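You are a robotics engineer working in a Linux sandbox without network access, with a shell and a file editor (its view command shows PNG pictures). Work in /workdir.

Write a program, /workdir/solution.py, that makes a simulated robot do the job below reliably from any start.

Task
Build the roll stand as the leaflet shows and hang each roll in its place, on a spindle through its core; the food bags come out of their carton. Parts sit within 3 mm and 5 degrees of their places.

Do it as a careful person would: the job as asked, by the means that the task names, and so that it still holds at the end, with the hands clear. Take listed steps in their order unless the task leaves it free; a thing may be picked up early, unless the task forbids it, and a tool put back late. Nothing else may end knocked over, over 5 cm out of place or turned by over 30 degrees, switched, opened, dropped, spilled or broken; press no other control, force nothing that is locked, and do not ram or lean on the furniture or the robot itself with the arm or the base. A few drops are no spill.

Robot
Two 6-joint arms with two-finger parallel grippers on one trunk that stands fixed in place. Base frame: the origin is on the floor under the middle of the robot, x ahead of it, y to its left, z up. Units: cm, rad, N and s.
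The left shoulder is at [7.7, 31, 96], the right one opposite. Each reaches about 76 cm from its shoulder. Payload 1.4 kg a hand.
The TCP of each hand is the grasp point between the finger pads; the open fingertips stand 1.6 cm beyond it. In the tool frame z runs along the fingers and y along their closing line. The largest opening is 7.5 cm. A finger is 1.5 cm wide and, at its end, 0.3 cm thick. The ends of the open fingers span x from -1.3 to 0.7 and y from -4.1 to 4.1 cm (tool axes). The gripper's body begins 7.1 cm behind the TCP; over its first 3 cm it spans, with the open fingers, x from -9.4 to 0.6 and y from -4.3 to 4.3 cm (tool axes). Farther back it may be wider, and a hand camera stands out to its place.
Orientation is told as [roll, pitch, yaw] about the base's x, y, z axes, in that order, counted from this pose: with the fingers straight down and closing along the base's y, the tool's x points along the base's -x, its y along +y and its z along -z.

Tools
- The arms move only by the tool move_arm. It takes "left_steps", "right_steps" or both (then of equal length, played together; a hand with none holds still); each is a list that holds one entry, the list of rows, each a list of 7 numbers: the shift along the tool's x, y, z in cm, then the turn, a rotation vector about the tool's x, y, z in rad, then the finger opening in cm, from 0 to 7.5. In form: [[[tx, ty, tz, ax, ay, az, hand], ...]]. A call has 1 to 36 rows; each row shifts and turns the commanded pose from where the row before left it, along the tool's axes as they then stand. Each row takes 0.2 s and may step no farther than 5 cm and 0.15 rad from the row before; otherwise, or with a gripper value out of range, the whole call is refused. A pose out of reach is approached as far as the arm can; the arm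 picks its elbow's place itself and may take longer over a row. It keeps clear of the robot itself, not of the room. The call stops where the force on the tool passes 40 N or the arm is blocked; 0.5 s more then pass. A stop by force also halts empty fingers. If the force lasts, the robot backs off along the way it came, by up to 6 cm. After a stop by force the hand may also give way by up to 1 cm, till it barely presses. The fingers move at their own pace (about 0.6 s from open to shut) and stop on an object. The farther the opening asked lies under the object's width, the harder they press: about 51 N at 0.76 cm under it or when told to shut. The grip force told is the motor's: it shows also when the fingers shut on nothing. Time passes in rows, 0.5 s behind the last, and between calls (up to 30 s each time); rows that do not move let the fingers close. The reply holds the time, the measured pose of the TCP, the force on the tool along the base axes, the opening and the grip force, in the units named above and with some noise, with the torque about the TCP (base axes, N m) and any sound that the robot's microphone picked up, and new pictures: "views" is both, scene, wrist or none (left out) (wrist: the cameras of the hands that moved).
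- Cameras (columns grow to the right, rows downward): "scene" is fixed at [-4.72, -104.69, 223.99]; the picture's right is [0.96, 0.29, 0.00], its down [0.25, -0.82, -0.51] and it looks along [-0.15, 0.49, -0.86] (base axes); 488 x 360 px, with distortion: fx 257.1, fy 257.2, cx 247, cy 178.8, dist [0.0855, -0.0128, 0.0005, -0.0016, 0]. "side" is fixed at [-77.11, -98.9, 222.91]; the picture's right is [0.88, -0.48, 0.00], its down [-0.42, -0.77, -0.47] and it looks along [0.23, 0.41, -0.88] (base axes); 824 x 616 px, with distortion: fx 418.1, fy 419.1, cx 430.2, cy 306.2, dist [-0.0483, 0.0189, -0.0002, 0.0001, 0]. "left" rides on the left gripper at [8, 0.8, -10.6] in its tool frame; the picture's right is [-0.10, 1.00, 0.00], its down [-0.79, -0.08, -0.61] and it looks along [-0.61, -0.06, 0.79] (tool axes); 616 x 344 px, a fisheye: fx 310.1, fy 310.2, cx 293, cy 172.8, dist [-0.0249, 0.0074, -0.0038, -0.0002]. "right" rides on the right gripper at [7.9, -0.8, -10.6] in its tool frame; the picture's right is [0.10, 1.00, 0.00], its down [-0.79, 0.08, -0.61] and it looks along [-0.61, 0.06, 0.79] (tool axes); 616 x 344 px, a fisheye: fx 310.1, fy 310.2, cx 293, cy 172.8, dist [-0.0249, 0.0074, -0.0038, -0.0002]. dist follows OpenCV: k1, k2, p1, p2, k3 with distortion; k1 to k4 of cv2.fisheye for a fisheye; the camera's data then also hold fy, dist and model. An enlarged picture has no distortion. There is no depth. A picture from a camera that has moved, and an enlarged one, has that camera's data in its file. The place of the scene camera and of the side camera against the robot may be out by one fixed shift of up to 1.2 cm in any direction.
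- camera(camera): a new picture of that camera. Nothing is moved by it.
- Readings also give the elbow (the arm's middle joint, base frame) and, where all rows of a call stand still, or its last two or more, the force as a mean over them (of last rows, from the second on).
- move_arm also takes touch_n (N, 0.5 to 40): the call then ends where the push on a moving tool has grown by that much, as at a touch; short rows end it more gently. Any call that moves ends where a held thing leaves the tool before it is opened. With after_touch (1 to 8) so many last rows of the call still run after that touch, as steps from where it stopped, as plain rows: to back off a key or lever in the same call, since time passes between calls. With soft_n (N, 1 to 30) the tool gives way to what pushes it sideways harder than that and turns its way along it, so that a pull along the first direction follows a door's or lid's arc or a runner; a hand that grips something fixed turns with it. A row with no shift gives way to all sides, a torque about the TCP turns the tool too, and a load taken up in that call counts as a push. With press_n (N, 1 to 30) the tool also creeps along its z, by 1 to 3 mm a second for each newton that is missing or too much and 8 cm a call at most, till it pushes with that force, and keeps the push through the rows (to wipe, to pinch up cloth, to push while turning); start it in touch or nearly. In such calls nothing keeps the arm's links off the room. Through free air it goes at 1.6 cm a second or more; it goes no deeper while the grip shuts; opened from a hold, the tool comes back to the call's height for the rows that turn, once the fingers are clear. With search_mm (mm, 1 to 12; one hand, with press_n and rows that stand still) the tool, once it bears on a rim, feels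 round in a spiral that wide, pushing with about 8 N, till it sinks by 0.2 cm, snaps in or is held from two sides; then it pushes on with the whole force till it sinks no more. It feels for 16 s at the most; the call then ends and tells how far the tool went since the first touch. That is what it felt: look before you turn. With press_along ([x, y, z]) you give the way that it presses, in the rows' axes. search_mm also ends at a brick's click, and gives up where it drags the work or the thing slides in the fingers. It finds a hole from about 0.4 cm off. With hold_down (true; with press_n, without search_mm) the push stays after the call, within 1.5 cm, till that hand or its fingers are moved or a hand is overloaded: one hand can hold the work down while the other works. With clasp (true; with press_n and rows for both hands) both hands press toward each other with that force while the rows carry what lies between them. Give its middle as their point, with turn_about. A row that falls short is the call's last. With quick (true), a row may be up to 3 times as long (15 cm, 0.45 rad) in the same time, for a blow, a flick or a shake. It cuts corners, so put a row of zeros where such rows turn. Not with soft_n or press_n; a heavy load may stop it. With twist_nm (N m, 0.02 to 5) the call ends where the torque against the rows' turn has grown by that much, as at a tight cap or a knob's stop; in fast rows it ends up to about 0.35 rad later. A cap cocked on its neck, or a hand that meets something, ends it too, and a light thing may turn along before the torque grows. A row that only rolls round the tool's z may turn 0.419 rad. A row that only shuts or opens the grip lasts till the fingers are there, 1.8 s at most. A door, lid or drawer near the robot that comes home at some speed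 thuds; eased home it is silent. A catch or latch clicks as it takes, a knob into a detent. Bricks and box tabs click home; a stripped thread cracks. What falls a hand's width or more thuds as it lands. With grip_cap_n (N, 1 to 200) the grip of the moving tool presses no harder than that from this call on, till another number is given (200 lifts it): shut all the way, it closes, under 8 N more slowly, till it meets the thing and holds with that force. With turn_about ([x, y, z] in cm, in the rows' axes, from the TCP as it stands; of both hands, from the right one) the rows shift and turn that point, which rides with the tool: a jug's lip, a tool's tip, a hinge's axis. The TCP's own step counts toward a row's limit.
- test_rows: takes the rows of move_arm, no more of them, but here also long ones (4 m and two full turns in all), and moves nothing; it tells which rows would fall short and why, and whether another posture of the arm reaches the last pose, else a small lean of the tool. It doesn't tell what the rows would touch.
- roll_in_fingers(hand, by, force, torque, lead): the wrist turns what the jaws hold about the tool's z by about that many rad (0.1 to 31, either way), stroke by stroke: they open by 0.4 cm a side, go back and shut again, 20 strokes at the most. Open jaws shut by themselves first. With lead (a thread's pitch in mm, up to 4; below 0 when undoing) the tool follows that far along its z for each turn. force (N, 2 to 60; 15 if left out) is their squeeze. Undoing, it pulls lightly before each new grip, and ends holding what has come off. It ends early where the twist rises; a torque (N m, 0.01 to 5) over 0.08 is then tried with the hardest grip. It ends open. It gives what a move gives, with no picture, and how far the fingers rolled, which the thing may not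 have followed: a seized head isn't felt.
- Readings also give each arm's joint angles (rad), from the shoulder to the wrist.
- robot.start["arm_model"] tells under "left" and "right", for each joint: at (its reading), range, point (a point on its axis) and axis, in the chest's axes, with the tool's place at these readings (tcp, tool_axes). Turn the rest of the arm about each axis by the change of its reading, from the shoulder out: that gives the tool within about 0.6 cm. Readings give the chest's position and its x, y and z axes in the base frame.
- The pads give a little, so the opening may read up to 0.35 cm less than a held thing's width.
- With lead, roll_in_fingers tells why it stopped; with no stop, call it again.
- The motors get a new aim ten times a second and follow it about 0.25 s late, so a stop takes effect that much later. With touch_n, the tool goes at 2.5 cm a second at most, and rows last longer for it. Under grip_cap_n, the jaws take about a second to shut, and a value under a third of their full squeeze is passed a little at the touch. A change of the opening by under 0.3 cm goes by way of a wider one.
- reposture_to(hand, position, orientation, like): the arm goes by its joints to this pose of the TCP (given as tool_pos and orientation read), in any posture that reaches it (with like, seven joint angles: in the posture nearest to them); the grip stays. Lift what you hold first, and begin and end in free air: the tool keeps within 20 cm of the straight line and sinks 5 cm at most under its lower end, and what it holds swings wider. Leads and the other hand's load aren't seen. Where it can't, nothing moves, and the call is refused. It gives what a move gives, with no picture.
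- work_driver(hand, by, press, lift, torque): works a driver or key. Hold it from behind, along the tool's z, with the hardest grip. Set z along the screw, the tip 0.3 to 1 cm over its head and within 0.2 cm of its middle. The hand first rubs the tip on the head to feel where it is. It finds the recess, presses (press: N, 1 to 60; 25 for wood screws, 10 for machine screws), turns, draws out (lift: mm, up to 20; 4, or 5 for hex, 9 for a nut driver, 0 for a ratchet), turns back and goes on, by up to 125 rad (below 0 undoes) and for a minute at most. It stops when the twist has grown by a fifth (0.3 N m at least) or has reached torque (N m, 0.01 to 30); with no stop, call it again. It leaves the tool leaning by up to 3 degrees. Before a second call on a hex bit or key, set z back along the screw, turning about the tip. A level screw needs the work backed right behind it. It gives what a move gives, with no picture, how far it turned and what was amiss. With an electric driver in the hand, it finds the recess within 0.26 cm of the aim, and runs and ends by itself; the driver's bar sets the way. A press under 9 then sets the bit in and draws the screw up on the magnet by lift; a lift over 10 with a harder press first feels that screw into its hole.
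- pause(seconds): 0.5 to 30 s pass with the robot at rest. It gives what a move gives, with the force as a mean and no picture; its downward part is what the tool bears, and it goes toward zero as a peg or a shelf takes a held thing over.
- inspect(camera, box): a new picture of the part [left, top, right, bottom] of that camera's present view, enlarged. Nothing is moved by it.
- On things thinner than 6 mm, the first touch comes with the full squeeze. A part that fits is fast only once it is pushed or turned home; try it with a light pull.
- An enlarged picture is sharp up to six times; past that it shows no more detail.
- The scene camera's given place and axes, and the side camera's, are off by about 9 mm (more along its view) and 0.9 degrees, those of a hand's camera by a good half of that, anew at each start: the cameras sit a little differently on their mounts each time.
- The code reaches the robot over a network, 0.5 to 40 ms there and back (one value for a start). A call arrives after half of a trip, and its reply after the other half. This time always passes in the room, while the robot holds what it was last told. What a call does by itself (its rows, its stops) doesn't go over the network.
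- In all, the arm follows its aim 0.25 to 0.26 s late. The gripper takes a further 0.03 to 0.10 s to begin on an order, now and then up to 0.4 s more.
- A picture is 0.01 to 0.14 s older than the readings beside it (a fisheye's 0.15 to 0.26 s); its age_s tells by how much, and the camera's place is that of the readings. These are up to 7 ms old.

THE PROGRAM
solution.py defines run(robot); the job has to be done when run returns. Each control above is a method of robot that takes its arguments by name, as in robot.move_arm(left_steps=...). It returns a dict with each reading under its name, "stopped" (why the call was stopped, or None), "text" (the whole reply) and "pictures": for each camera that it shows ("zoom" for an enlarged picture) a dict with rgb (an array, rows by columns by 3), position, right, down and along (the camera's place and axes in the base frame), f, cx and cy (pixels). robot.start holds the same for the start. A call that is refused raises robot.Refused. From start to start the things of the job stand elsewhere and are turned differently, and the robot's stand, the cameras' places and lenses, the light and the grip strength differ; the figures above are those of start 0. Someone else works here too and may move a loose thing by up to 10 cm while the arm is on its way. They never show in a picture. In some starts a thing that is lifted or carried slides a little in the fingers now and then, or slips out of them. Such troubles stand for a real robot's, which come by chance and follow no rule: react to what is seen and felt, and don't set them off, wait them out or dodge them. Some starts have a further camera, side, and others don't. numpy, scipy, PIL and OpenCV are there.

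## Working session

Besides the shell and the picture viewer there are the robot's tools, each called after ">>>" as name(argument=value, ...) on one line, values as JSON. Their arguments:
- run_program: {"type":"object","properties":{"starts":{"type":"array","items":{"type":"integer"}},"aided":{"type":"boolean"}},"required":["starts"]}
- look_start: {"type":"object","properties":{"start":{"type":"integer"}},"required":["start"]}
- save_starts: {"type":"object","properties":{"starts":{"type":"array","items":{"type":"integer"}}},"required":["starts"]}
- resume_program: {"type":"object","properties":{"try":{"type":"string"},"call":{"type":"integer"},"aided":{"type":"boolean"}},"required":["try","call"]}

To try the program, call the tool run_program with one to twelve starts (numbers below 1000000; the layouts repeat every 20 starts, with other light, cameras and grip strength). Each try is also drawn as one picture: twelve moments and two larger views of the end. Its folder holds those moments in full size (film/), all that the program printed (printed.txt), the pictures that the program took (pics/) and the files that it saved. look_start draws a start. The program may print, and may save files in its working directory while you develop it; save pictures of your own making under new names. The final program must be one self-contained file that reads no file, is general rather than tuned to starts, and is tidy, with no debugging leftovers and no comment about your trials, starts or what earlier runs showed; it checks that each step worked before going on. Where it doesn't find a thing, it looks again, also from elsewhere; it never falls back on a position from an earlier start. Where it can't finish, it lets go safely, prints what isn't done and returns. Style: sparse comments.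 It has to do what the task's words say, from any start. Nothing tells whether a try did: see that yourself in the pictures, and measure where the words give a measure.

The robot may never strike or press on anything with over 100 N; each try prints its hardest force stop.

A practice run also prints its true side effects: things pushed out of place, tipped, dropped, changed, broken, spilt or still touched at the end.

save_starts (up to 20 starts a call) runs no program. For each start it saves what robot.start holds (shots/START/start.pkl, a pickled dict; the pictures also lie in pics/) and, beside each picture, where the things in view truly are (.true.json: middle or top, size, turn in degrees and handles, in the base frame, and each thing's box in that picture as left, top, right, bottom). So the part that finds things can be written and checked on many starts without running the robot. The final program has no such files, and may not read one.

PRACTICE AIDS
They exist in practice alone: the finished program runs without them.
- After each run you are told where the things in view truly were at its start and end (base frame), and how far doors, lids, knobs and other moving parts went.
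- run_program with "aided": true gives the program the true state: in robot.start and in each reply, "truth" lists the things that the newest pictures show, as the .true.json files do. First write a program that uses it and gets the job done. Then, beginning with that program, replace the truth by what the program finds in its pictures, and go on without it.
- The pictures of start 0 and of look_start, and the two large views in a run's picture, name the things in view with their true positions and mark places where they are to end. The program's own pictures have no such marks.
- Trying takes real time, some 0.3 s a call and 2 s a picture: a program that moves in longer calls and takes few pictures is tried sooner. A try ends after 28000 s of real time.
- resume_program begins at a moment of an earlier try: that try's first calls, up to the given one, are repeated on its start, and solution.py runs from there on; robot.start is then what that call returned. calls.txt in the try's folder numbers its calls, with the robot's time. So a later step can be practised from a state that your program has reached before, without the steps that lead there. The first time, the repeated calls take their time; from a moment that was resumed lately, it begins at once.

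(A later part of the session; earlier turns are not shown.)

```bash
cd /workdir && wc -l src/*.py && ls
```

```text
   190 src/a_math.py
   203 src/b_shapes.py
   302 src/c_vision.py
   142 src/d_hand.py
   216 src/e_cell.py
   415 src/f_sight.py
   315 src/g_skills.py
   164 src/h_job.py
   288 src/i_rolls.py
   122 src/j_run.py
  2357 total
base0.py
build.sh
calfit.pkl
coll.pkl
dev.py
dry.sh
ed.py
fing.pkl
kin.py
lay.py
lg.py
log.txt
meas.py
mont.py
pics
plot.py
reach.py
runs
shots
solution.py
src
src_ctx4
src_ctx5
start0
t_base.py
t_board.py
t_cal.py
t_cam.py
t_col.py
t_coll.py
t_coll2.py
t_det.py
t_err.py
t_f2.py
t_f3.py
t_f4.py
t_fing.py
t_fit.py
t_fr.py
t_gap.py
t_gap2.py
t_h1.py
t_job.py
t_kin.py
t_mos.py
t_p.py
t_p2.py
t_p3.py
t_plat.py
t_reach.py
t_roll.py
t_x.py
t_z.py
t_z2.py
tab.py
tab2.py
v
z_coll.py
z_coll2.py
z_dev.py
z_ins.py
z_run.py
z_survey.py
z_zoom.py
zm.py
```

```bash
cd /workdir && cat src/a_math.py src/b_shapes.py
```

```text
"""Builds the roll stand and hangs the four rolls, guided by the two hand cameras.

Lengths are in cm. Poses are 4x4 matrices. A part's x runs along its length.
"""
import copy
import itertools

import cv2
import numpy as np
from scipy.linalg import block_diag
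from scipy.ndimage import gaussian_filter1d
from scipy.sparse.csgraph import dijkstra
from scipy.spatial import ConvexHull
from scipy.spatial.distance import cdist
from scipy.spatial.transform import Rotation

X, Y, Z = np.eye(3)
RANDOM = np.random.default_rng(1)
FINGERS_DOWN = np.diag([-1.0, 1.0, -1.0, 1.0])


class Trouble(Exception):
    """A step that did not work out."""


def unit(v):
    return v / np.maximum(np.linalg.norm(v, axis=-1, keepdims=True), 1e-12)


def shift(x=0.0, y=0.0, z=0.0):
    """A translation; arrays give a stack of poses."""
    xyz = np.stack(np.broadcast_arrays(x, y, z), -1)
    T = np.tile(np.eye(4), xyz.shape[:-1] + (1, 1))
    T[..., :3, 3] = xyz
    return T


def along(v):
    return shift(*np.moveaxis(np.asarray(v, float), -1, 0))


def turn(axis, angle):
    """A rotation about a unit axis; an array of angles gives a stack of poses."""
    angle = np.asarray(angle, float)[..., None, None]
    K = np.zeros((4, 4))
    K[:3, :3] = np.cross(np.eye(3), axis)
    return np.eye(4) + np.sin(angle) * K + (1 - np.cos(angle)) * (K @ K)


def inv(T):
    return np.linalg.inv(T)


def apply(T, points):
    return np.asarray(points, float) @ np.swapaxes(T[..., :3, :3], -1, -2) + (
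        T[..., None, :3, 3] if T.ndim > 2 else T[:3, 3])


def nudge(T, d):
    """T shifted by d[:3] and turned by d[3:] about its own origin, in its own axes."""
    d = np.asarray(d, float)
    D = along(d[..., :3])
    D[..., :3, :3] = Rotation.from_rotvec(d[..., 3:].reshape(-1, 3)).as_matrix().reshape(D[..., :3, :3].shape)
    return T @ D


def offset(A, B):
    """The d for which nudge(A, d) is B."""
    D = inv(A) @ B
    spin = Rotation.from_matrix(D[..., :3, :3].reshape(-1, 3, 3)).as_rotvec()
    return np.concatenate([D[..., :3, 3], spin.reshape(D[..., :3, 3].shape)], -1)


def apart(A, B, lever=15.0):
    """About how far a point at the lever's end goes from one pose to the other."""
    d = offset(A, B)
    return np.linalg.norm(d[..., :3], axis=-1) + lever * np.linalg.norm(d[..., 3:], axis=-1)


def line(*poses, step=1.0):
    """Poses along straight lines through the given ones."""
    legs = [nudge(A, np.linspace(0, 1, int(apart(A, B) / step) + 2)[1:, None] * offset(A, B))
            for A, B in zip(poses, poses[1:])]
    return np.concatenate([poses[0][None]] + legs)


def raised(T, height):
    return shift(z=height) @ T


def flat_pose(x, y, z, yaw):
    return shift(x, y, z) @ turn(Z, yaw)


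def pointing(v):
    """The rotation that takes x along v and leaves y level."""
    return turn(Z, np.arctan2(v[1], v[0])) @ turn(Y, -np.arctan2(v[2], np.hypot(v[0], v[1])))


def unspun(T):
    """A pose turned about its x till its y is level."""
    return along(T[:3, 3]) @ pointing(T[:3, 0])


def heading(T):
    return np.arctan2(T[..., 1, 0], T[..., 0, 0])


def wrap(angle):
    return (angle + np.pi) % (2 * np.pi) - np.pi


def grid(*axes):
    """All combinations of the given values, one array for each axis."""
    return [a.ravel() for a in np.meshgrid(*axes, indexing="ij")]


def best_of(choices):
    return max(choices, key=lambda choice: choice[0])


def climb(score, widths, first=1800, rounds=9):
    """The point of highest score within these widths about zero, by random search."""
    tries = RANDOM.uniform(-1, 1, (first, len(widths))) * widths
    for k in range(rounds):
        scores = np.concatenate([score(some) for some in np.array_split(tries, len(tries) // 300)])
        best = tries[np.argsort(-scores)[:20]]
        tries = np.repeat(best, 30, 0) + RANDOM.normal(size=(600, len(widths))) * widths * 0.25 * 0.72 ** k
        tries = np.vstack([best, np.clip(tries, -np.array(widths), widths)])
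    return best[0]


class Chain:
    """Kinematics of one arm: a yaw joint, three pitch joints and a yaw-roll wrist."""

    JOINTS = [0, 1, 3, 4, 5, 6]
    LEVEL = np.array([0, 0, np.pi / 2, 0, np.pi / 2, 0])

    def __init__(self, model, chest):
        self.at = np.array(model["at"])[self.JOINTS]
        self.limits = np.array(model["range"])[self.JOINTS]
        self.points = np.array(model["point"])[self.JOINTS] + chest
        self.axes = unit(np.array(model["axis"])[self.JOINTS])
        self.tool = shift(*(np.array(model["tcp"]) + chest))
        self.tool[:3, :3] = Rotation.from_matrix(np.array(model["tool_axes"]).T).as_matrix()
        self.tool, self.points, self.axes = self.joints(self.LEVEL)
        self.at = self.LEVEL
        self.wrist = np.array([self.points[4, 0], self.points[4, 1], self.points[5, 2]])

    def links(self, q):
        """How far each link has moved from its place at the joint angles self.at."""
        q = np.asarray(q, float)
        T, out = np.eye(4), []
        for i in range(6):
            T = T @ shift(*self.points[i]) @ turn(self.axes[i], q[..., i] - self.at[i]) @ shift(*-self.points[i])
            out.append(T)
        return np.stack(out, axis=-3)

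    def joints(self, q):
        """The tool's pose, and a point on each joint's axis with its direction."""
        L = self.links(q)
        points = np.einsum("...jab,jb->...ja", L[..., :3, :3], self.points) + L[..., :3, 3]
        return L[..., 5, :, :] @ self.tool, points, np.einsum("...jab,jb->...ja", L[..., :3, :3], self.axes)

    def pose(self, q):
        return self.links(q)[..., 5, :, :] @ self.tool

    def solve(self, T):
        """Joint angles for tool poses, and the room (rad) left to the nearest limit."""
        M = T @ inv(self.tool)
        R = M[..., :3, :3]
        w = R @ self.wrist + M[..., :3, 3] - self.points[0]
        yaw = np.arctan2(w[..., 1], w[..., 0])
        R = turn(Z, -yaw)[..., :3, :3] @ R
        side = np.arcsin(np.clip(R[..., 1, 0], -1, 1))
        pitch = np.arctan2(-R[..., 2, 0], R[..., 0, 0])
        roll = np.arctan2(-R[..., 1, 2], R[..., 1, 1])
        plane = [p[0] - 1j * p[2] for p in (*(self.points[:4] - self.points[0]), self.wrist - self.points[0])]
        upper, fore, last = np.diff(plane[1:])
        span = np.hypot(w[..., 0], w[..., 1]) - 1j * w[..., 2] - plane[1] - last * np.exp(1j * pitch)
        bend = (abs(span) ** 2 - abs(upper) ** 2 - abs(fore) ** 2) / (2 * abs(upper) * abs(fore))
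        elbow = np.arccos(np.clip(bend, -1, 1)) - np.angle(fore / upper)
        shoulder = np.angle(span / (upper + fore * np.exp(1j * elbow)))
        signs = np.sign([self.axes[i, k] for i, k in enumerate((2, 1, 1, 1, 2, 0))])
        q = self.LEVEL + signs * np.stack([yaw, shoulder, elbow, wrap(pitch - shoulder - elbow), side, roll], -1)
        return q, np.where(abs(bend) < 1, self.room(q), -abs(bend))

    def room(self, q):
        straight = 0.6 * (q[..., 2] - 0.35)
        return np.minimum(np.minimum(q - self.limits[:, 0], self.limits[:, 1] - q).min(-1), straight)


# ---------------------------------------------------------------- shapes

GREEN, WOOD, BROWN, BLUE, GREY, DARK, OTHER = range(7)

TABLE_Z, BOARD_Z = 73.5, 74.7
FLOOR, WALL_TOP, GROOVE_Y = 1.8, 2.8, 11.2
RAIL_X, RAIL_SEATS, NOTCH = 12.2, (4.5, 9.86), 1.62
SPINDLE_X, SPINDLE_SEATS = (-8.4, -2.8, 2.8, 8.4), (4.8, 6.0, 7.2, 8.4)
SPINDLE_HALF, SPINDLE_R, ROLL_HALF, CORE_R = 13.1, 0.6, 10.0, 1.3
CORE_PLAY = CORE_R - SPINDLE_R


def box(x0, x1, y0, y1, z0, z1):
    return np.array(list(itertools.product((x0, x1), (y0, y1), (z0, z1))), float)


def slab(profile, half):
    """An (x, z) outline drawn out along y."""
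    return np.array([(x, y, z) for x, z in profile for y in (-half, half)])


def rings(stations, n=20):
    a = np.arange(n) * 2 * np.pi / n
    return np.vstack([np.c_[np.full(n, x), r * np.cos(a), r * np.sin(a)] for x, r in stations])


class Shape:
    """Convex solids of known colour, with marks along their edges."""

    def __init__(self, solids, marked=True, spacing=0.6):
        self.colours = np.array([colour for _, colour in solids])
        self.boxes = np.array([(p.min(0), p.max(0)) for p, _ in solids])
        self.low, self.high = self.boxes[:, 0].min(0), self.boxes[:, 1].max(0)
        faces, edges, corners = [], [], []
        for points, _ in solids:
            hull = ConvexHull(points)
            corners += [points, points[hull.simplices].mean(1)]
            faces.append(np.unique(hull.equations.round(6), axis=0))
            for i, near in enumerate(hull.neighbors):
                for k, j in enumerate(near):
                    if i < j and hull.equations[i, :3] @ hull.equations[j, :3] < 0.93:
                        edges.append(points[np.sort(np.delete(hull.simplices[i], k))])
        most = max(map(len, faces))
        self.planes = np.array([np.vstack([f, np.repeat(f[:1], most - len(f), 0)]) for f in faces])
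        marks = []
        for a, b in edges:
            n = int(np.linalg.norm(b - a) / spacing + 0.3)
            marks += [np.r_[a + (b - a) * (k + 0.5) / n, unit(b - a)] for k in range(n)]
        marks = np.array(marks).reshape(-1, 6)
        marks = marks[np.sort(np.unique(marks[:, :3].round(2), axis=0, return_index=True)[1])]
        self.skin = np.vstack(corners[::2] + [marks[:, :3]] + corners[1::2])
        self.skin = self.skin[np.unique((self.skin / 0.9).round(), axis=0, return_index=True)[1]]
        self.edge_marks = marks if marked else marks[:0]

    def marks(self, eye):
        """Points on the edges and the edges' directions, as seen from eye."""
        return self.edge_marks[:, :3], self.edge_marks[:, 3:]

    def cast(self, eye, rays):
        """For the rays that hit: their indices, distances, colours and face normals."""
        with np.errstate(divide="ignore", invalid="ignore"):
            t = (np.array([self.low, self.high]) - eye)[:, None] / rays
            index = np.flatnonzero((t.min(0).max(1) < t.max(0).min(1)) & (t.max(0).min(1) > 0))
            rate = np.einsum("nd,skd->nsk", rays[index], self.planes[..., :3], optimize=True)
            t = -(self.planes[..., :3] @ eye + self.planes[..., 3]) / rate
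        enter = np.where(rate < 0, t, -np.inf)
        face, near = enter.argmax(2), enter.max(2)
        near[(near > np.where(rate >= 0, t, np.inf).min(2)) | (near < 0)] = np.inf
        solid = near.argmin(1)
        rows = np.arange(len(index))
        return index, near[rows, solid], self.colours[solid], self.planes[solid, face[rows, solid], :3]

    def distance(self, points):
        """Roughly how far points lie outside the shape."""
        gap = np.maximum(self.boxes[:, 0] - points[:, None], points[:, None] - self.boxes[:, 1])
        outside = np.linalg.norm(np.maximum(gap, 0), axis=2)
        planes = (np.einsum("nd,skd->nsk", points, self.planes[..., :3], optimize=True) + self.planes[..., 3]).max(2)
        return np.where(outside > 0, np.maximum(outside, planes), planes).min(1)


class Rod(Shape):
    """A roll or a spindle: round about x, its outline depends on the eye."""

    def __init__(self, half, radius, colour, taper=0.0):
        self.half, self.radius, self.end_radius, self.taper = half, radius, radius - 0.45 * taper, taper
        stations = [(-half, self.end_radius), (half, self.end_radius), (taper - half, radius), (half - taper, radius)]
        super().__init__([(np.unique(rings(stations), axis=0), colour)], marked=False)
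        self.skin = rings([(x, radius) for x in np.linspace(-half, half, 15)], 8)

    def marks(self, eye):
        along = np.linspace(-1, 1, int(self.half * 3 / min(1.0, self.radius))) * (self.half - self.taper - 0.3)
        facing = np.arctan2(eye[2], eye[1])
        spread = np.arccos(min(1.0, self.radius / np.hypot(eye[1], eye[2])))
        points = [np.c_[along, np.tile(self.radius * np.array([np.cos(a), np.sin(a)]), (len(along), 1))]
                  for a in (facing - spread, facing + spread)]
        rim = rings([(-self.half, self.end_radius), (self.half, self.end_radius)], int(8 + 12 * self.radius))
        return np.vstack(points + [rim]), np.vstack([np.tile(X, (2 * len(along), 1)), unit(np.cross(X, rim))])


def panel_top(x):
    return 8.78 + 0.2157 * x


def panel_shape():
    slots = sorted([(x, 0.46, z) for x, z in zip((-RAIL_X, RAIL_X), RAIL_SEATS)]
                   + [(x, 0.7, z) for x, z in zip(SPINDLE_X, SPINDLE_SEATS)])
    solids, foot = [], [(-14, 0.35), (-13.75, 0), (-14, panel_top(-14))]
    for x, half, seat in slots:
        a, b = x - half, x + half
        solids.append(foot + [(a, 0), (a, panel_top(a) - 0.33), (a - 0.2, panel_top(a - 0.2))])
        solids.append([(a, 0), (b, 0), (b, seat), (a, seat)])
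        foot = [(b, 0), (b, panel_top(b) - 0.25), (b + 0.2, panel_top(b + 0.2))]
    solids.append(foot + [(13.75, 0), (14, 0.35), (14, panel_top(14))])
    return Shape([(slab(s, 0.5), WOOD) for s in solids])


def rail_shape():
    a, b = GROOVE_Y - 0.57, GROOVE_Y + 0.57
    middle = [(s * x, z) for s in (-1, 1) for x, z in ((a - 0.2, 0), (a, 0.3), (a, 3.2))]
    end = [[(a, NOTCH), (b, NOTCH), (b, 3.2), (a, 3.2)], [(b, 0.3), (b + 0.2, 0), (13, 0), (13, 3.2), (b, 3.2)]]
    return Shape([(slab(middle, 0.4), BROWN)] + [(slab(p, 0.4) * (s, 1, 1), BROWN) for p in end for s in (-1, 1)])


def base_shape():
    plate, inner, outer, end = 1.55, 0.54, 1.48, 14.2
    solids = [box(-14.76, 14.76, -13.06, 13.06, 0.25, plate)]
    wall = [(inner, plate), (outer, plate), (outer, WALL_TOP), (inner + 0.18, WALL_TOP), (inner, WALL_TOP - 0.2)]
    for y, s in itertools.product((-GROOVE_Y, GROOVE_Y), (-1, 1)):
        solids.append(slab(wall, end)[:, [1, 0, 2]] * (1, s, 1) + (0, y, 0))
        solids.append(box(s * end, s * 14.76, y - outer, y + outer, plate, WALL_TOP))
    solids += [box(-end, end, y - inner, y + inner, plate, FLOOR) for y in (-GROOVE_Y, GROOVE_Y)]
    return Shape([(s, WOOD) for s in solids])


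# Where the board's racks hold the parts, across the board from the middle of the base's place.
RACK_SPINDLES, RACK_RAILS, RACK_PANELS = (17.9, 21.2, 24.5, 27.8), (31.1, 34.9), (38.7, 42.5)
CRADLES = {"brown": -18.8, "blue": -26.1, "silver": -33.4, "white": -40.7}


def rack_shape():
    gaps = [(y, 0.75) for y in RACK_SPINDLES] + [(y, 0.55) for y in RACK_RAILS] + [(y, 0.65) for y in RACK_PANELS]
    cuts = [16.4] + [y + s * half for y, half in gaps for s in (-1, 1)] + [43.9]
    return Shape([(box(x - 0.4, x + 0.4, a, b, 0, 2), GREY)
                  for x in (-7.5, 7.5) for a, b in zip(cuts[::2], cuts[1::2])], spacing=0.8)


def finger_shape(side):
    """A finger in the tool's axes with its pad at y = 0, from sections (z, far x, thickness)."""
    sections = [(1.6, -0.87, 0.27), (0.6, -1.84, 0.48), (-1.2, -2.93, 0.8), (-4.8, -6.0, 2.35), (-5.6, -9.4, 2.45),
                (-7.1, -9.4, 2.45)]
    cuts = [np.array([(x, side * y, z) for x in (far, 0.45) for y in (0.02, thick)]) for z, far, thick in sections]
    shape = Shape([(np.vstack(pair), DARK) for pair in zip(cuts, cuts[1:])], spacing=0.15)
    shape.edge_marks = shape.edge_marks[shape.edge_marks[:, 2] > -3.8]
    return shape


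def upright(radius, x, y, z0, z1):
    return rings([(z0, radius), (z1, radius)], 12)[:, [1, 2, 0]] + (x, y, 0)


def plain(colour, *solids, spacing=9.0):
    """A shape that is in the way, but whose edges are not looked for."""
    return Shape([(points, colour) for points in solids], marked=False, spacing=spacing)


BASE, PANEL, RAIL, RACK = base_shape(), panel_shape(), rail_shape(), rack_shape()
SPINDLE = Rod(SPINDLE_HALF, SPINDLE_R, BROWN, taper=0.55)
ROLLS = {"silver": Rod(ROLL_HALF, 1.75, GREY), "brown": Rod(ROLL_HALF, 2.15, BROWN),
         "blue": Rod(ROLL_HALF, 1.8, BLUE), "white": Rod(ROLL_HALF, 2.0, GREY)}
CHOCKS = plain(GREY, *[box(x - 1, x + 1, -0.25, 0.25, 0, 0.5) + (0, CRADLES[name] + side * ROLLS[name].radius, 0)
                       for name in ("brown", "blue", "silver") for x in (-7, 7) for side in (-1, 1)])
CARTON = Shape([(box(-10.75, 10.25, -2.7, 2.7, 0, 5.2), GREY),
                (slab([(-10.75, 5.2), (-6.4, 7.2), (-6.37, 7.13), (-10.6, 5.2)], 2.7), BLUE)])
BOARD = Shape([(box(-17.5, 38.5, -45, 45, -1.2, 0), GREEN)], spacing=1.2)
LEAFLET = plain(GREY, slab([(18.6, 0), (38, 0), (38, 26.5)], 21) + (0, -22, 0))
TABLE = plain(GREY, box(-21, 48, -64, 60, -5, TABLE_Z - BOARD_Z))
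WALL = plain(OTHER, box(-60, 60, 60, 70, -5, 90))
TRUNK = plain(DARK, box(-16, 16, -44, 44, 79, 85.5), upright(6, 6, 30, 85, 101), upright(6, 6, -30, 85, 101),
              upright(4, -3, 0, 85, 160))
FINGERS = {side: finger_shape(side) for side in (-1, 1)}
PALM = plain(DARK, box(-9.4, 0.6, -4.4, 4.4, -10.1, -5.9), upright(3.3, -4.4, 0, -21, -10.1), spacing=1.0)
CAMERA = plain(DARK, box(6.5, 10.3, -2.3, 2.3, -13.8, -9.6), box(-1, 8, -1.5, 1.5, -16, -12.5), spacing=1.0)


class Part:
    """A shape with its place in the room, or in the axes of the hand or part that holds it."""

    def __init__(self, name, shape, place, holder=None):
        self.name, self.shape, self.place, self.holder = name, shape, place, holder
        self.doubt, self.home = None, None

    @property
    def pose(self):
        return self.place if self.holder is None else self.holder.pose @ self.place

    def put(self, pose, holder=None):
        self.holder, self.place = holder, pose if holder is None else inv(holder.pose) @ pose

    def rides(self, other):
        """Whether this part goes along when the other part or hand moves."""
        return self is other or (self.holder is not None and self.holder.rides(other))
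```

```bash
cd /workdir && cat src/c_vision.py src/d_hand.py
```

```text
# ---------------------------------------------------------------- seeing

# log(R/G) and log(B/G) of each colour: its middle, the half-length of its streak and its width.
CHROMA = {GREEN: ((-0.28, -0.135), (0.07, 0.04), 0.07), WOOD: ((0.25, -0.53), (0.08, -0.22), 0.065),
          BROWN: ((0.39, -0.46), (0.08, -0.2), 0.075), BLUE: ((-0.27, 0.2), (0.08, -0.04), 0.08),
          GREY: ((0.0, -0.05), (0.01, -0.11), 0.07)}
# How well a colour seen (columns) stands for a colour expected (rows).
AKIN = np.array([[1, 0.02, 0.02, 0.1, 0.2, 0.5], [0.02, 1, 0.6, 0.02, 0.06, 0.3], [0.02, 0.6, 1, 0.02, 0.1, 0.4],
                 [0.1, 0.02, 0.02, 1, 0.3, 0.2], [0.25, 0.1, 0.1, 0.3, 1, 0.6], [0.2, 0.2, 0.2, 0.2, 0.8, 1],
                 [0.8, 0.6, 0.6, 0.8, 0.8, 0.8]], np.float32)


def camera_pose(picture):
    T = along(picture["position"])
    T[:3, :3] = Rotation.from_matrix(np.array([picture[k] for k in ("right", "down", "along")]).T).as_matrix()
    return T


def sample(image, uv):
    """The image's values at any array of pixel positions."""
    if image.ndim > 2 and image.shape[2] > 4:
        return np.concatenate([sample(image[..., :4].copy(), uv), sample(image[..., 4:].copy(), uv)], -1)
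    flat = np.asarray(uv, np.float32).reshape(-1, 2)
    padded = np.zeros((-(-max(len(flat), 1) // 1024) * 1024, 2), np.float32)
    padded[:len(flat)] = flat
    out = cv2.remap(image, padded.reshape(-1, 1024, 2), None, cv2.INTER_LINEAR, borderMode=cv2.BORDER_REPLICATE)
    return out.reshape(len(padded), -1)[:len(flat)].reshape(uv.shape[:-1] + image.shape[2:])


def chroma_of(rgb):
    return np.log((rgb[..., [0, 2]] + 4) / (rgb[..., 1:2] + 4))


def colour_odds(chroma, blur=0.0, sharpness=1.0):
    odds = []
    for middle, streak, width in CHROMA.values():
        d, streak = chroma - np.float32(middle), np.float32(streak)
        d = d - np.clip(d @ streak / (streak @ streak), -1, 1)[..., None] * streak
        odds.append((1 + (d ** 2).sum(-1) / (4 * ((width / sharpness) ** 2 + blur))) ** -4)
    return np.stack(odds, -1)


def white_balance(picture):
    """The gains of R, G and B that bring the picture's colours nearest to the known ones."""
    rgb = cv2.blur(picture["rgb"].astype(np.float32), (3, 3))[::8, ::8].reshape(-1, 3)
    chroma = chroma_of(rgb[(rgb.max(1) > 50) & (rgb.max(1) < 250)])
    red, blue = climb(lambda d: np.log(colour_odds(chroma - d[:, None], 0, 1.6).sum(-1) + 0.01).sum(1), [0.4] * 2, 600, 3)
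    return np.exp([-1.08 * red, 0, -1.08 * blue]).astype(np.float32)


class View:
    """One picture from a hand's camera, whole or enlarged."""

    def __init__(self, picture, camera, gains):
        self.camera, self.blockers = camera, []
        self.dist = picture["dist"] if picture.get("model") == "fisheye" else None
        self.focal = np.array([picture["f"], picture.get("fy", picture["f"])])
        self.centre = np.array([picture["cx"], picture["cy"]]) - 0.5
        self.rgb = cv2.GaussianBlur(picture["rgb"] * gains, (0, 0), 0.7)
        self.size = np.array(self.rgb.shape[1::-1])
        odds = colour_odds(chroma_of(self.rgb), (2.0 / (self.rgb[..., 1] + 4)) ** 2)
        odds /= odds.sum(-1, keepdims=True)
        dark = np.clip((38 - self.rgb.max(-1, keepdims=True)) / 24, 0, 1)
        dark = dark * np.maximum(odds[..., GREY:], dark ** 2)
        self.colours = np.concatenate([odds * (1 - dark), dark], -1).astype(np.float32)
        self.akin = self.colours @ AKIN.T

    @property
    def pose(self):
        return self.camera.pose

    def frozen(self, moving):
        """A copy that stays good after the hands have gone on."""
        view = copy.copy(self)
        view.camera = Part("camera", None, self.pose)
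        view.blockers = [Part(part.name, part.shape, part.pose) for part in moving]
        return view

    def warp(self, angle):
        a2 = angle ** 2
        return angle * (1 + a2 * (self.dist[0] + a2 * (self.dist[1] + a2 * (self.dist[2] + a2 * self.dist[3]))))

    def pixels(self, p):
        """Where points, given in the camera's axes, show."""
        if self.dist is None:
            return self.centre + self.focal * p[..., :2] / np.maximum(p[..., 2:], 1e-3)
        r = np.maximum(np.hypot(p[..., :1], p[..., 1:2]), 1e-9)
        return self.centre + self.focal * p[..., :2] * self.warp(np.minimum(np.arctan2(r, p[..., 2:]), 1.4)) / r

    def rays(self, uv):
        m = (uv - self.centre) / self.focal
        if self.dist is None:
            return unit(np.concatenate([m, np.ones_like(m[..., :1])], -1))
        table = np.linspace(0, 1.4, 200)
        angle = np.interp(np.linalg.norm(m, axis=-1, keepdims=True), self.warp(table), table)
        return np.concatenate([unit(m) * np.sin(angle), np.cos(angle)], -1)

    def shows(self, p, margin=4):
        uv = self.pixels(p)
        return ((uv >= margin) & (uv < self.size - 1 - margin)).all(-1) & (unit(p)[..., 2] > 0.48)

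    def grid(self, step):
        """Pixel positions all over the picture."""
        return np.stack(np.meshgrid(*(np.arange(step / 2 - 0.5, n, step) for n in self.size)), -1)


def cast(eye, rays, parts):
    """For rays from a camera at pose eye: the distance, part, colour and normal of what each meets."""
    depth, which = np.full(len(rays), np.inf), np.full(len(rays), -1)
    colour, normal = np.full(len(rays), OTHER), np.tile(Z, (len(rays), 1))
    for k, part in enumerate(parts):
        pose = part.pose
        M = inv(pose) @ eye
        index, t, c, n = part.shape.cast(M[:3, 3], rays @ M[:3, :3].T)
        nearer = t < depth[index]
        index = index[nearer]
        depth[index], which[index], colour[index], normal[index] = t[nearer], k, c[nearer], n[nearer] @ pose[:3, :3].T
    return depth, which, colour, normal


def in_sight(eye, points, parts):
    """Which points, given in the camera's axes, nothing hides."""
    return cast(eye, unit(points), parts)[0] > np.linalg.norm(points, axis=1) - 1.0


def outline(view, parts, wanted):
    """The marks of the wanted parts that should show as clean edges, and what lies to each side of them."""
    eye, found, parts = view.pose, [], parts + view.blockers
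    for k, part in enumerate(parts):
        if part in wanted:
            M = inv(eye) @ part.pose
            points, tangents = part.shape.marks(inv(M)[:3, 3])
            found.append(np.c_[apply(M, points), tangents @ M[:3, :3].T, np.full(len(points), k), tangents[:, 0]])
    found = np.vstack(found)
    found = found[view.shows(found[:, :3], 6)]
    p, owner = found[:, :3], found[:, 6].astype(int)
    uv = view.pixels(p)
    slope = np.stack([view.pixels(p + 1e-3 * axis) - uv for axis in np.eye(3)], -1) * 1e3
    normal = unit(np.einsum("nij,nj->ni", slope, found[:, 3:6])) @ [[0, 1], [-1, 0]]
    cells = np.c_[(uv / 4).round(), (2 * np.abs(normal[:, 0])).round(), owner]
    rays = view.rays(uv[:, None] + normal[:, None] * np.array([-3.2, -0.9, 0.9, 3.2])[:, None])
    depth, which, colour, facing = (a.reshape(len(p), 4, *a.shape[1:]) for a in cast(eye, rays.reshape(-1, 3), parts))
    far = np.linalg.norm(p, axis=1)[:, None]
    bright = np.array([DARK not in part.shape.colours for part in parts])[owner, None]
    colour = np.where((colour == DARK) & bright & (depth > far + 4), OTHER, colour)
    own = (which[:, 1:3] == owner[:, None]) & (np.abs(depth[:, 1:3] - far) < 0.6 + far * 0.015)
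    keep = own.any(1) & (depth[:, 1:3] > far - 0.8 - far * 0.015).all(1)
    keep &= (colour[:, 0] == colour[:, 1]) & (colour[:, 2] == colour[:, 3])
    keep &= ((colour != DARK) | (which == owner[:, None])).all(1) & (colour != DARK).any(1)
    alike = np.einsum("nkd,nkd->nk", facing[:, :3], facing[:, 1:])
    round_side = np.array([isinstance(part.shape, Rod) for part in parts] + [False])[which[:, 1:3]]
    crease = ((alike[:, [0, 2]] > 0.95) | round_side).all(1) & ((alike[:, 1] < 0.8) | (which[:, 1] != which[:, 2]))
    keep = np.flatnonzero(keep & ((colour[:, 1] != colour[:, 2]) | crease))
    keep = keep[np.unique(cells[keep], axis=0, return_index=True)[1]]
    lit = np.where(round_side.any(1), 0, facing[:, 2, 2] - facing[:, 1, 2])
    lit = np.where((colour == DARK).any(1), np.where(colour[:, 1] == DARK, 1, -1), lit)
    pull = np.einsum("ni,nij->nj", normal, slope) @ eye[:3, :3].T
    return dict(point=apply(eye, p[keep]), pull=pull[keep], uv=uv[keep], normal=normal[keep], owner=owner[keep],
                sides=colour[keep, 1:3], lit=lit[keep], across=np.abs(found[keep, 7]) < 0.5)


def edges_near(view, marks, reach, count=4):
    """For each mark, the offsets (px) of the likeliest edges along its normal, and their merits."""
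    steps = np.arange(-reach - 4, reach + 4.1, 0.5)
    uv = marks["uv"][:, None] + marks["normal"][:, None] * steps[:, None]
    beside = marks["normal"][:, None, ::-1] * (1.2, -1.2)
    rgb = sum(sample(view.rgb, uv + k * beside) for k in (-1, 0, 1)) / 3
    rise = gaussian_filter1d(rgb, 1.2, axis=1, order=1) * 2
    light = rise.mean(-1)
    tint = np.linalg.norm(rise - light[..., None], axis=-1)
    rows = np.arange(len(uv))
    differ = ((marks["sides"][:, 0] != marks["sides"][:, 1]) & (marks["sides"].max(1) < DARK))[:, None]
    strength = np.hypot(light * np.where(differ, 0.45, 1), tint * np.where(differ, 2, 1))
    akin = sample(view.akin, uv)
    before, after = akin[rows, :, marks["sides"][:, 0]], akin[rows, :, marks["sides"][:, 1]]
    match = np.roll(before, 5, 1) * np.roll(after, -5, 1)
    swapped = np.roll(before, -5, 1) * np.roll(after, 5, 1)
    same = np.maximum(np.roll(before * after, 5, 1), np.roll(before * after, -5, 1))
    match = np.where(differ, np.maximum(match - 0.6 * np.maximum(swapped, same), 0.15 * match), 0.6 * match)
    match *= np.where(~differ & (light * marks["lit"][:, None] < 0) & (abs(marks["lit"]) > 0.4)[:, None], 0.3, 1)
    contrast = strength / (rgb.mean(-1) + 25)
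    left, right = np.roll(strength, 1, 1), np.roll(strength, -1, 1)
    merit = match * contrast ** 2 / (contrast ** 2 + 0.025 ** 2) * ((strength > left) & (strength >= right))
    merit[:, np.abs(steps) > reach] = 0
    place = steps + 0.25 * np.clip((right - left) / np.maximum(2 * strength - left - right, 1e-6), -1, 1)
    best = np.argsort(-merit * np.exp(-0.5 * (steps / reach) ** 2), axis=1)[:, :count]
    return place[rows[:, None], best], merit[rows[:, None], best]


def spread(*sigmas):
    """A covariance from the shifts' sigmas (cm) and the turns' (degrees)."""
    return np.diag(np.r_[sigmas[:3], np.radians(sigmas[3:])] ** 2)


def carried(cov, T):
    """A covariance of nudges to some frame, told for the frame that lies at T in it."""
    R = T[:3, :3].T
    A = np.block([[R, -R @ np.cross(np.eye(3), T[:3, 3])], [np.zeros((3, 3)), R]])
    return A @ cov @ A.T


class Fit:
    """Moves hands and parts, each within its covariance, till their edges lie on those in the views."""

    def __init__(self, views, parts, wanted, doubts):
        self.views, self.parts, self.wanted = views, parts, wanted
        self.movers = list(doubts)
        self.origins = [m.place.copy() for m in self.movers]
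        self.root = block_diag(*[np.linalg.cholesky(cov + 1e-10 * np.eye(6)) for cov in doubts.values()])
        self.state, self.cov = np.zeros(len(self.root)), np.eye(len(self.root))
        self.information = np.eye(len(self.root))
        for width, starts in ((2.2, 24), (1.6, 6), (1.0, 0), (0.7, 0)):
            if not self.measure(width):
                break
            self.step(width, starts)

    def measure(self, width):
        rows = []
        for number, view in enumerate(self.views):
            marks = outline(view, self.parts, self.wanted)
            if not len(marks["uv"]):
                continue
            J = np.zeros((len(marks["uv"]), len(self.state)))
            for k, mover in enumerate(self.movers):
                moved = np.array([part.rides(mover) for part in self.parts])[marks["owner"]]
                pose = mover.pose
                pull = marks["pull"] @ pose[:3, :3] * (moved - float(view.camera.rides(mover)))[:, None]
                J[:, 6 * k:6 * k + 6] = np.c_[pull, np.cross(apply(inv(pose), marks["point"]), pull)]
            J = J @ self.root
            doubt = np.sqrt(((J @ self.cov) * J).sum(1))
            reach = int(np.clip(3 * np.percentile(doubt, 97) + 2.5 * width, 4, 45))
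            found = edges_near(view, marks, reach, 3 if reach < 10 else 6)
            place, merit = (np.pad(a, ((0, 0), (0, 6 - a.shape[1]))) for a in found)
            noise = np.hypot(0.6, 0.025 * np.linalg.norm(marks["pull"], axis=1))
            rows.append((J, place, merit, noise, marks["owner"], np.full(len(J), number), marks["across"],
                         marks["sides"][:, 0] != marks["sides"][:, 1]))
        self.owner = np.zeros(0, int)
        if rows:
            self.J, place, self.merit, self.noise, self.owner, self.view, self.across, self.bold = (
                np.concatenate(a) for a in zip(*rows))
            self.place = place + (self.J @ self.state)[:, None]
            # Parts with few marks count for more, so that each is fitted in its own right.
            self.weight = np.minimum(1.0, 120 / np.bincount(self.owner)[self.owner]) ** 0.5
        return bool(rows)

    def settle(self, state, widths):
        """Expectation-maximisation from a state; returns its score, the state and its information."""
        for width in widths:
            sigma = self.noise * width / 0.6
            miss = self.place - (self.J @ state)[:, None]
            odds = self.merit * np.exp(-0.5 * (miss / sigma[:, None]) ** 2)
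            total = odds.sum(1) + 0.08
            weight = self.weight * (1 - 0.08 / total) / (2.0 * sigma) ** 2
            mean = (odds * miss).sum(1) / np.maximum(total - 0.08, 1e-9)
            information = np.eye(len(state)) + self.J.T @ (weight[:, None] * self.J)
            state = state + np.linalg.solve(information, self.J.T @ (weight * mean) - state)
        return 0.25 * self.weight @ np.log(total / 0.08) - 0.5 * state @ state, state, information

    def step(self, width, starts):
        root = np.linalg.cholesky(self.cov)
        doubt = np.percentile(np.linalg.norm(self.J @ root, axis=1), 90)
        widths = np.geomspace(max(width, 0.6 * doubt), width, 5)
        tries = [self.settle(self.state, np.r_[widths, width]), self.settle(self.state, [width] * 4)]
        if doubt > 1.2 * width:
            for _ in range(starts):
                tries.append(self.settle(self.state + 1.2 * root @ RANDOM.normal(size=len(root)), widths[1:]))
        for k in range(0, len(root), 6):
            for _ in range(starts // 4):
                kick = np.zeros(len(root))
                kick[k:k + 6] = 1.3 * RANDOM.normal(size=6)
                tries.append(self.settle(best_of(tries)[1] + root @ kick, [2 * width, width, width]))
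        _, self.state, self.information = best_of(tries)
        self.cov = np.linalg.inv(self.information) * 4 + (self.cov * 0.08 if starts else 0)
        for mover, origin, d in zip(self.movers, self.origins, (self.root @ self.state).reshape(-1, 6)):
            mover.place = nudge(origin, d)

    def undo(self, mover):
        mover.place = self.origins[self.movers.index(mover)]

    def support(self, parts, view=None, across=False, clear=0.08):
        """How many marks of these parts were looked for, and the share of them that lie on an edge."""
        mine = np.isin(self.owner, [self.parts.index(p) for p in parts])
        if mine.any():
            mine &= (self.across | (not across)) & (view is None or self.view == self.views.index(view))
        if not mine.any():
            return 0, 0.0
        miss = np.abs(self.place - (self.J @ self.state)[:, None])
        hit = ((miss < 2 * self.noise[:, None]) * np.minimum(1, self.merit / clear)).max(1)
        weight = np.where(self.bold, 1.0, 0.3)[mine]
        return int(mine.sum()), float(weight @ hit[mine] / weight.sum())

    def shows(self, part):
        """Whether a part's edges were found, those across its length too."""
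        (count, share), (ends, end_share) = self.support([part]), self.support([part], across=True)
        return count >= 8 and share > 0.55 and (end_share > 0.35 or ends < 5)

    def doubt(self, mover):
        """The covariance left, in the mover's own axes."""
        rows = self.root[6 * self.movers.index(mover):][:6]
        return rows @ np.linalg.solve(self.information, rows.T)


# ---------------------------------------------------------------- hands

OPEN = 7.5
ARM_RADIUS = 4.5
BODY_SKIN = np.vstack([PALM.skin, CAMERA.skin])


def finger_skin(opening):
    half = np.asarray(opening)[..., None, None] / 2 * Y
    return np.concatenate([FINGERS[side].skin + side * half for side in (-1, 1)], -2)


class Hand:
    """An arm with its gripper and camera. Its true pose is its reading plus errors learnt from the pictures."""

    FRICTION = np.radians([0.12, 0.28, 0.16, 0.14, 0.14, 0.14])
    # Sigmas of the joints' offsets, their sag, the tool's offset, the shoulder's, and a rest that holds only nearby.
    ERRORS = np.r_[np.radians([0.6, 0.7, 0.8, 2.2, 2.2, 1.5, 0, 0.7, 0.7, 1.5, 2, 1]),
                   [0.3] * 3, [0.01] * 3, 1.2, 1.2, 0.5, 0.008, 0.008, 0.025, [0.09] * 3, [0.003] * 3]

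    def __init__(self, name, start):
        self.name, self.side = name, 1 if name == "left" else -1
        self.chain = Chain(start["arm_model"][name], np.array(start["chest position"]))
        self.mean, self.cov = np.zeros(30), np.eye(30)
        self.fingers = [Part("finger", FINGERS[side], np.eye(4), self) for side in (-1, 1)]
        self.body = self.fingers + [Part("palm", PALM, np.eye(4), self), Part("camera", CAMERA, np.eye(4), self)]
        lengths = np.linalg.norm(np.diff(self.chain.points[1:], axis=0), axis=1)
        self.links = [plain(OTHER, rings([(-3, ARM_RADIUS), (n + 3, ARM_RADIUS)], 8)) for n in lengths]
        self.held, self.girth, self.opening = None, 0.0, OPEN
        self.lag, self.drag, self.seen_at = np.zeros((3, 6))
        self.read(start)
        self.command = self.reading
        picture = start["pictures"][name]
        self.camera = Part("camera", None, inv(self.reading) @ camera_pose(picture), self)
        self.gains = white_balance(picture)
        self.lens = View(picture, self.camera, self.gains)

    def read(self, reply):
        self.reading = along(reply[self.name + "_tool_pos"])
        self.reading[:3, :3] = Rotation.from_euler("xyz", reply[self.name + "_orientation"]).as_matrix()
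        self.reading = self.reading @ FINGERS_DOWN
        self.q = self.chain.solve(self.reading)[0]
        self.width, self.force = reply[self.name + "_width"], np.array(reply[self.name + "_force"])
        for finger, side in zip(self.fingers, (-1, 1)):
            finger.place = shift(y=side * max(self.width, 0) / 2)
        self.place = self.pose_at(self.q)
        self.arm = self.arm_at(self.q)

    def arm_at(self, q):
        joints = self.chain.joints(q)[1]
        return [Part("arm", link, along(a) @ pointing(b - a)) for link, a, b in zip(self.links, joints[1:], joints[2:])]

    def ghost(self, pose):
        """The arm and the gripper as they will stand with the tool at this pose."""
        return self.arm_at(self.solve(pose)[0]) + [Part(part.name, part.shape, pose @ part.place) for part in self.body]

    @property
    def pose(self):
        return self.place

    def rides(self, other):
        return self is other

    def nearness(self, q):
        return np.exp(-np.linalg.norm(q - self.seen_at, axis=-1) / 0.6)

    def slopes(self, q):
        """How each unknown error moves the tool at these joint angles, in the tool's axes."""
        T, points, axes = self.chain.joints(q)
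        R, tcp = T[..., :3, :3], T[..., None, :3, 3]
        joints = np.concatenate([np.cross(axes, tcp - points) @ R, axes @ R], -1)
        load = (axes * np.cross((tcp + points[..., 5:, :]) / 2 - points, -Z)).sum(-1, keepdims=True) / 40
        shoulder = np.block([[R, 0 * R], [np.cross(np.eye(3), tcp - points[..., :1, :]) @ R, R]])
        tool = np.broadcast_to(np.eye(6), joints.shape)
        rest = tool * self.nearness(q)[..., None, None]
        return np.concatenate([joints, joints * load, tool, shoulder, rest], -2) * self.ERRORS[:, None]

    def pose_at(self, q):
        return nudge(self.chain.pose(q), self.mean @ self.slopes(q))

    def solve(self, T):
        """Joint angles that truly bring the tool to these poses, and the room left to the limits."""
        q, room = self.chain.solve(T)
        for _ in range(2):
            q, room = self.chain.solve(T @ inv(nudge(np.eye(4), self.mean @ self.slopes(q))))
        return q, room

    def reaches(self, *poses):
        """The least room over stacks of poses, element by element."""
        return np.min([self.solve(T)[1] for T in np.broadcast_arrays(*poses)], axis=0)

    def way_to(self, *poses):
        """Joint angles along straight lines from here through these poses."""
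        path, room = self.solve(line(self.pose, *poses))
        if room[1:].min() < min(room[0], 0) - 0.03:
            raise Trouble(f"the {self.name} hand cannot reach along its way")
        return np.vstack([self.q, path[1:]])

    def doubt(self):
        """The covariance of the tool's true pose, before a look."""
        keep = np.r_[np.ones(24), np.full(6, 0.9 * self.nearness(self.q))]
        self.mean, self.cov = self.mean * keep, self.cov * np.outer(keep, keep) + np.diag(1 - keep ** 2)
        self.seen_at = self.q
        self.place = self.pose_at(self.q)
        A = self.slopes(self.q)
        return A.T @ self.cov @ A

    def learn(self, cov):
        """Takes in that a look has put the tool at self.place, with this covariance."""
        A = self.slopes(self.q)
        before = A.T @ self.cov @ A
        gain = self.cov @ A @ inv(before)
        self.mean = self.mean + gain @ offset(self.pose_at(self.q), self.place)
        self.cov = self.cov - gain @ (before - cov) @ gain.T

    def shoulder(self):
        return self.chain.points[0] + (self.mean * self.ERRORS)[18:21]

    def bones(self, q):
        """Points along the arm's links."""
        points = self.chain.joints(q)[1]
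        shares = np.linspace(0.2, 1, 5)[:, None]
        links = [points[..., k:k + 1, :] * (1 - shares) + points[..., k + 1:k + 2, :] * shares for k in (1, 2)]
        return np.concatenate(links + [points[..., 4:, :]], -2)

    def rows(self, path, pace):
        """The poses to command along a path of joint angles, with friction and lag allowed for."""
        poses = self.chain.pose(path)
        steps = offset(poses[:-1], poses[1:])
        cost = np.maximum(np.linalg.norm(steps[:, :3], axis=1), 27 * np.linalg.norm(steps[:, 3:], axis=1)) / pace
        way = np.r_[0, np.cumsum(cost)]
        share = np.linspace(0, 1, int(1.25 * way[-1]) + 3)
        eased = way[-1] * (share - np.sin(2 * np.pi * share) / (8 * np.pi))
        q = np.stack([np.interp(eased, way, joint) for joint in path.T], -1)
        drags = []
        for step in np.diff(q, axis=0):
            self.drag = np.clip(self.drag + 4 * step, -self.FRICTION, self.FRICTION)
            drags.append(self.drag)
        q = q[1:] + self.lag + drags
        return self.chain.pose(np.clip(q, self.chain.limits[:, 0] + 0.004, self.chain.limits[:, 1] - 0.004))
```

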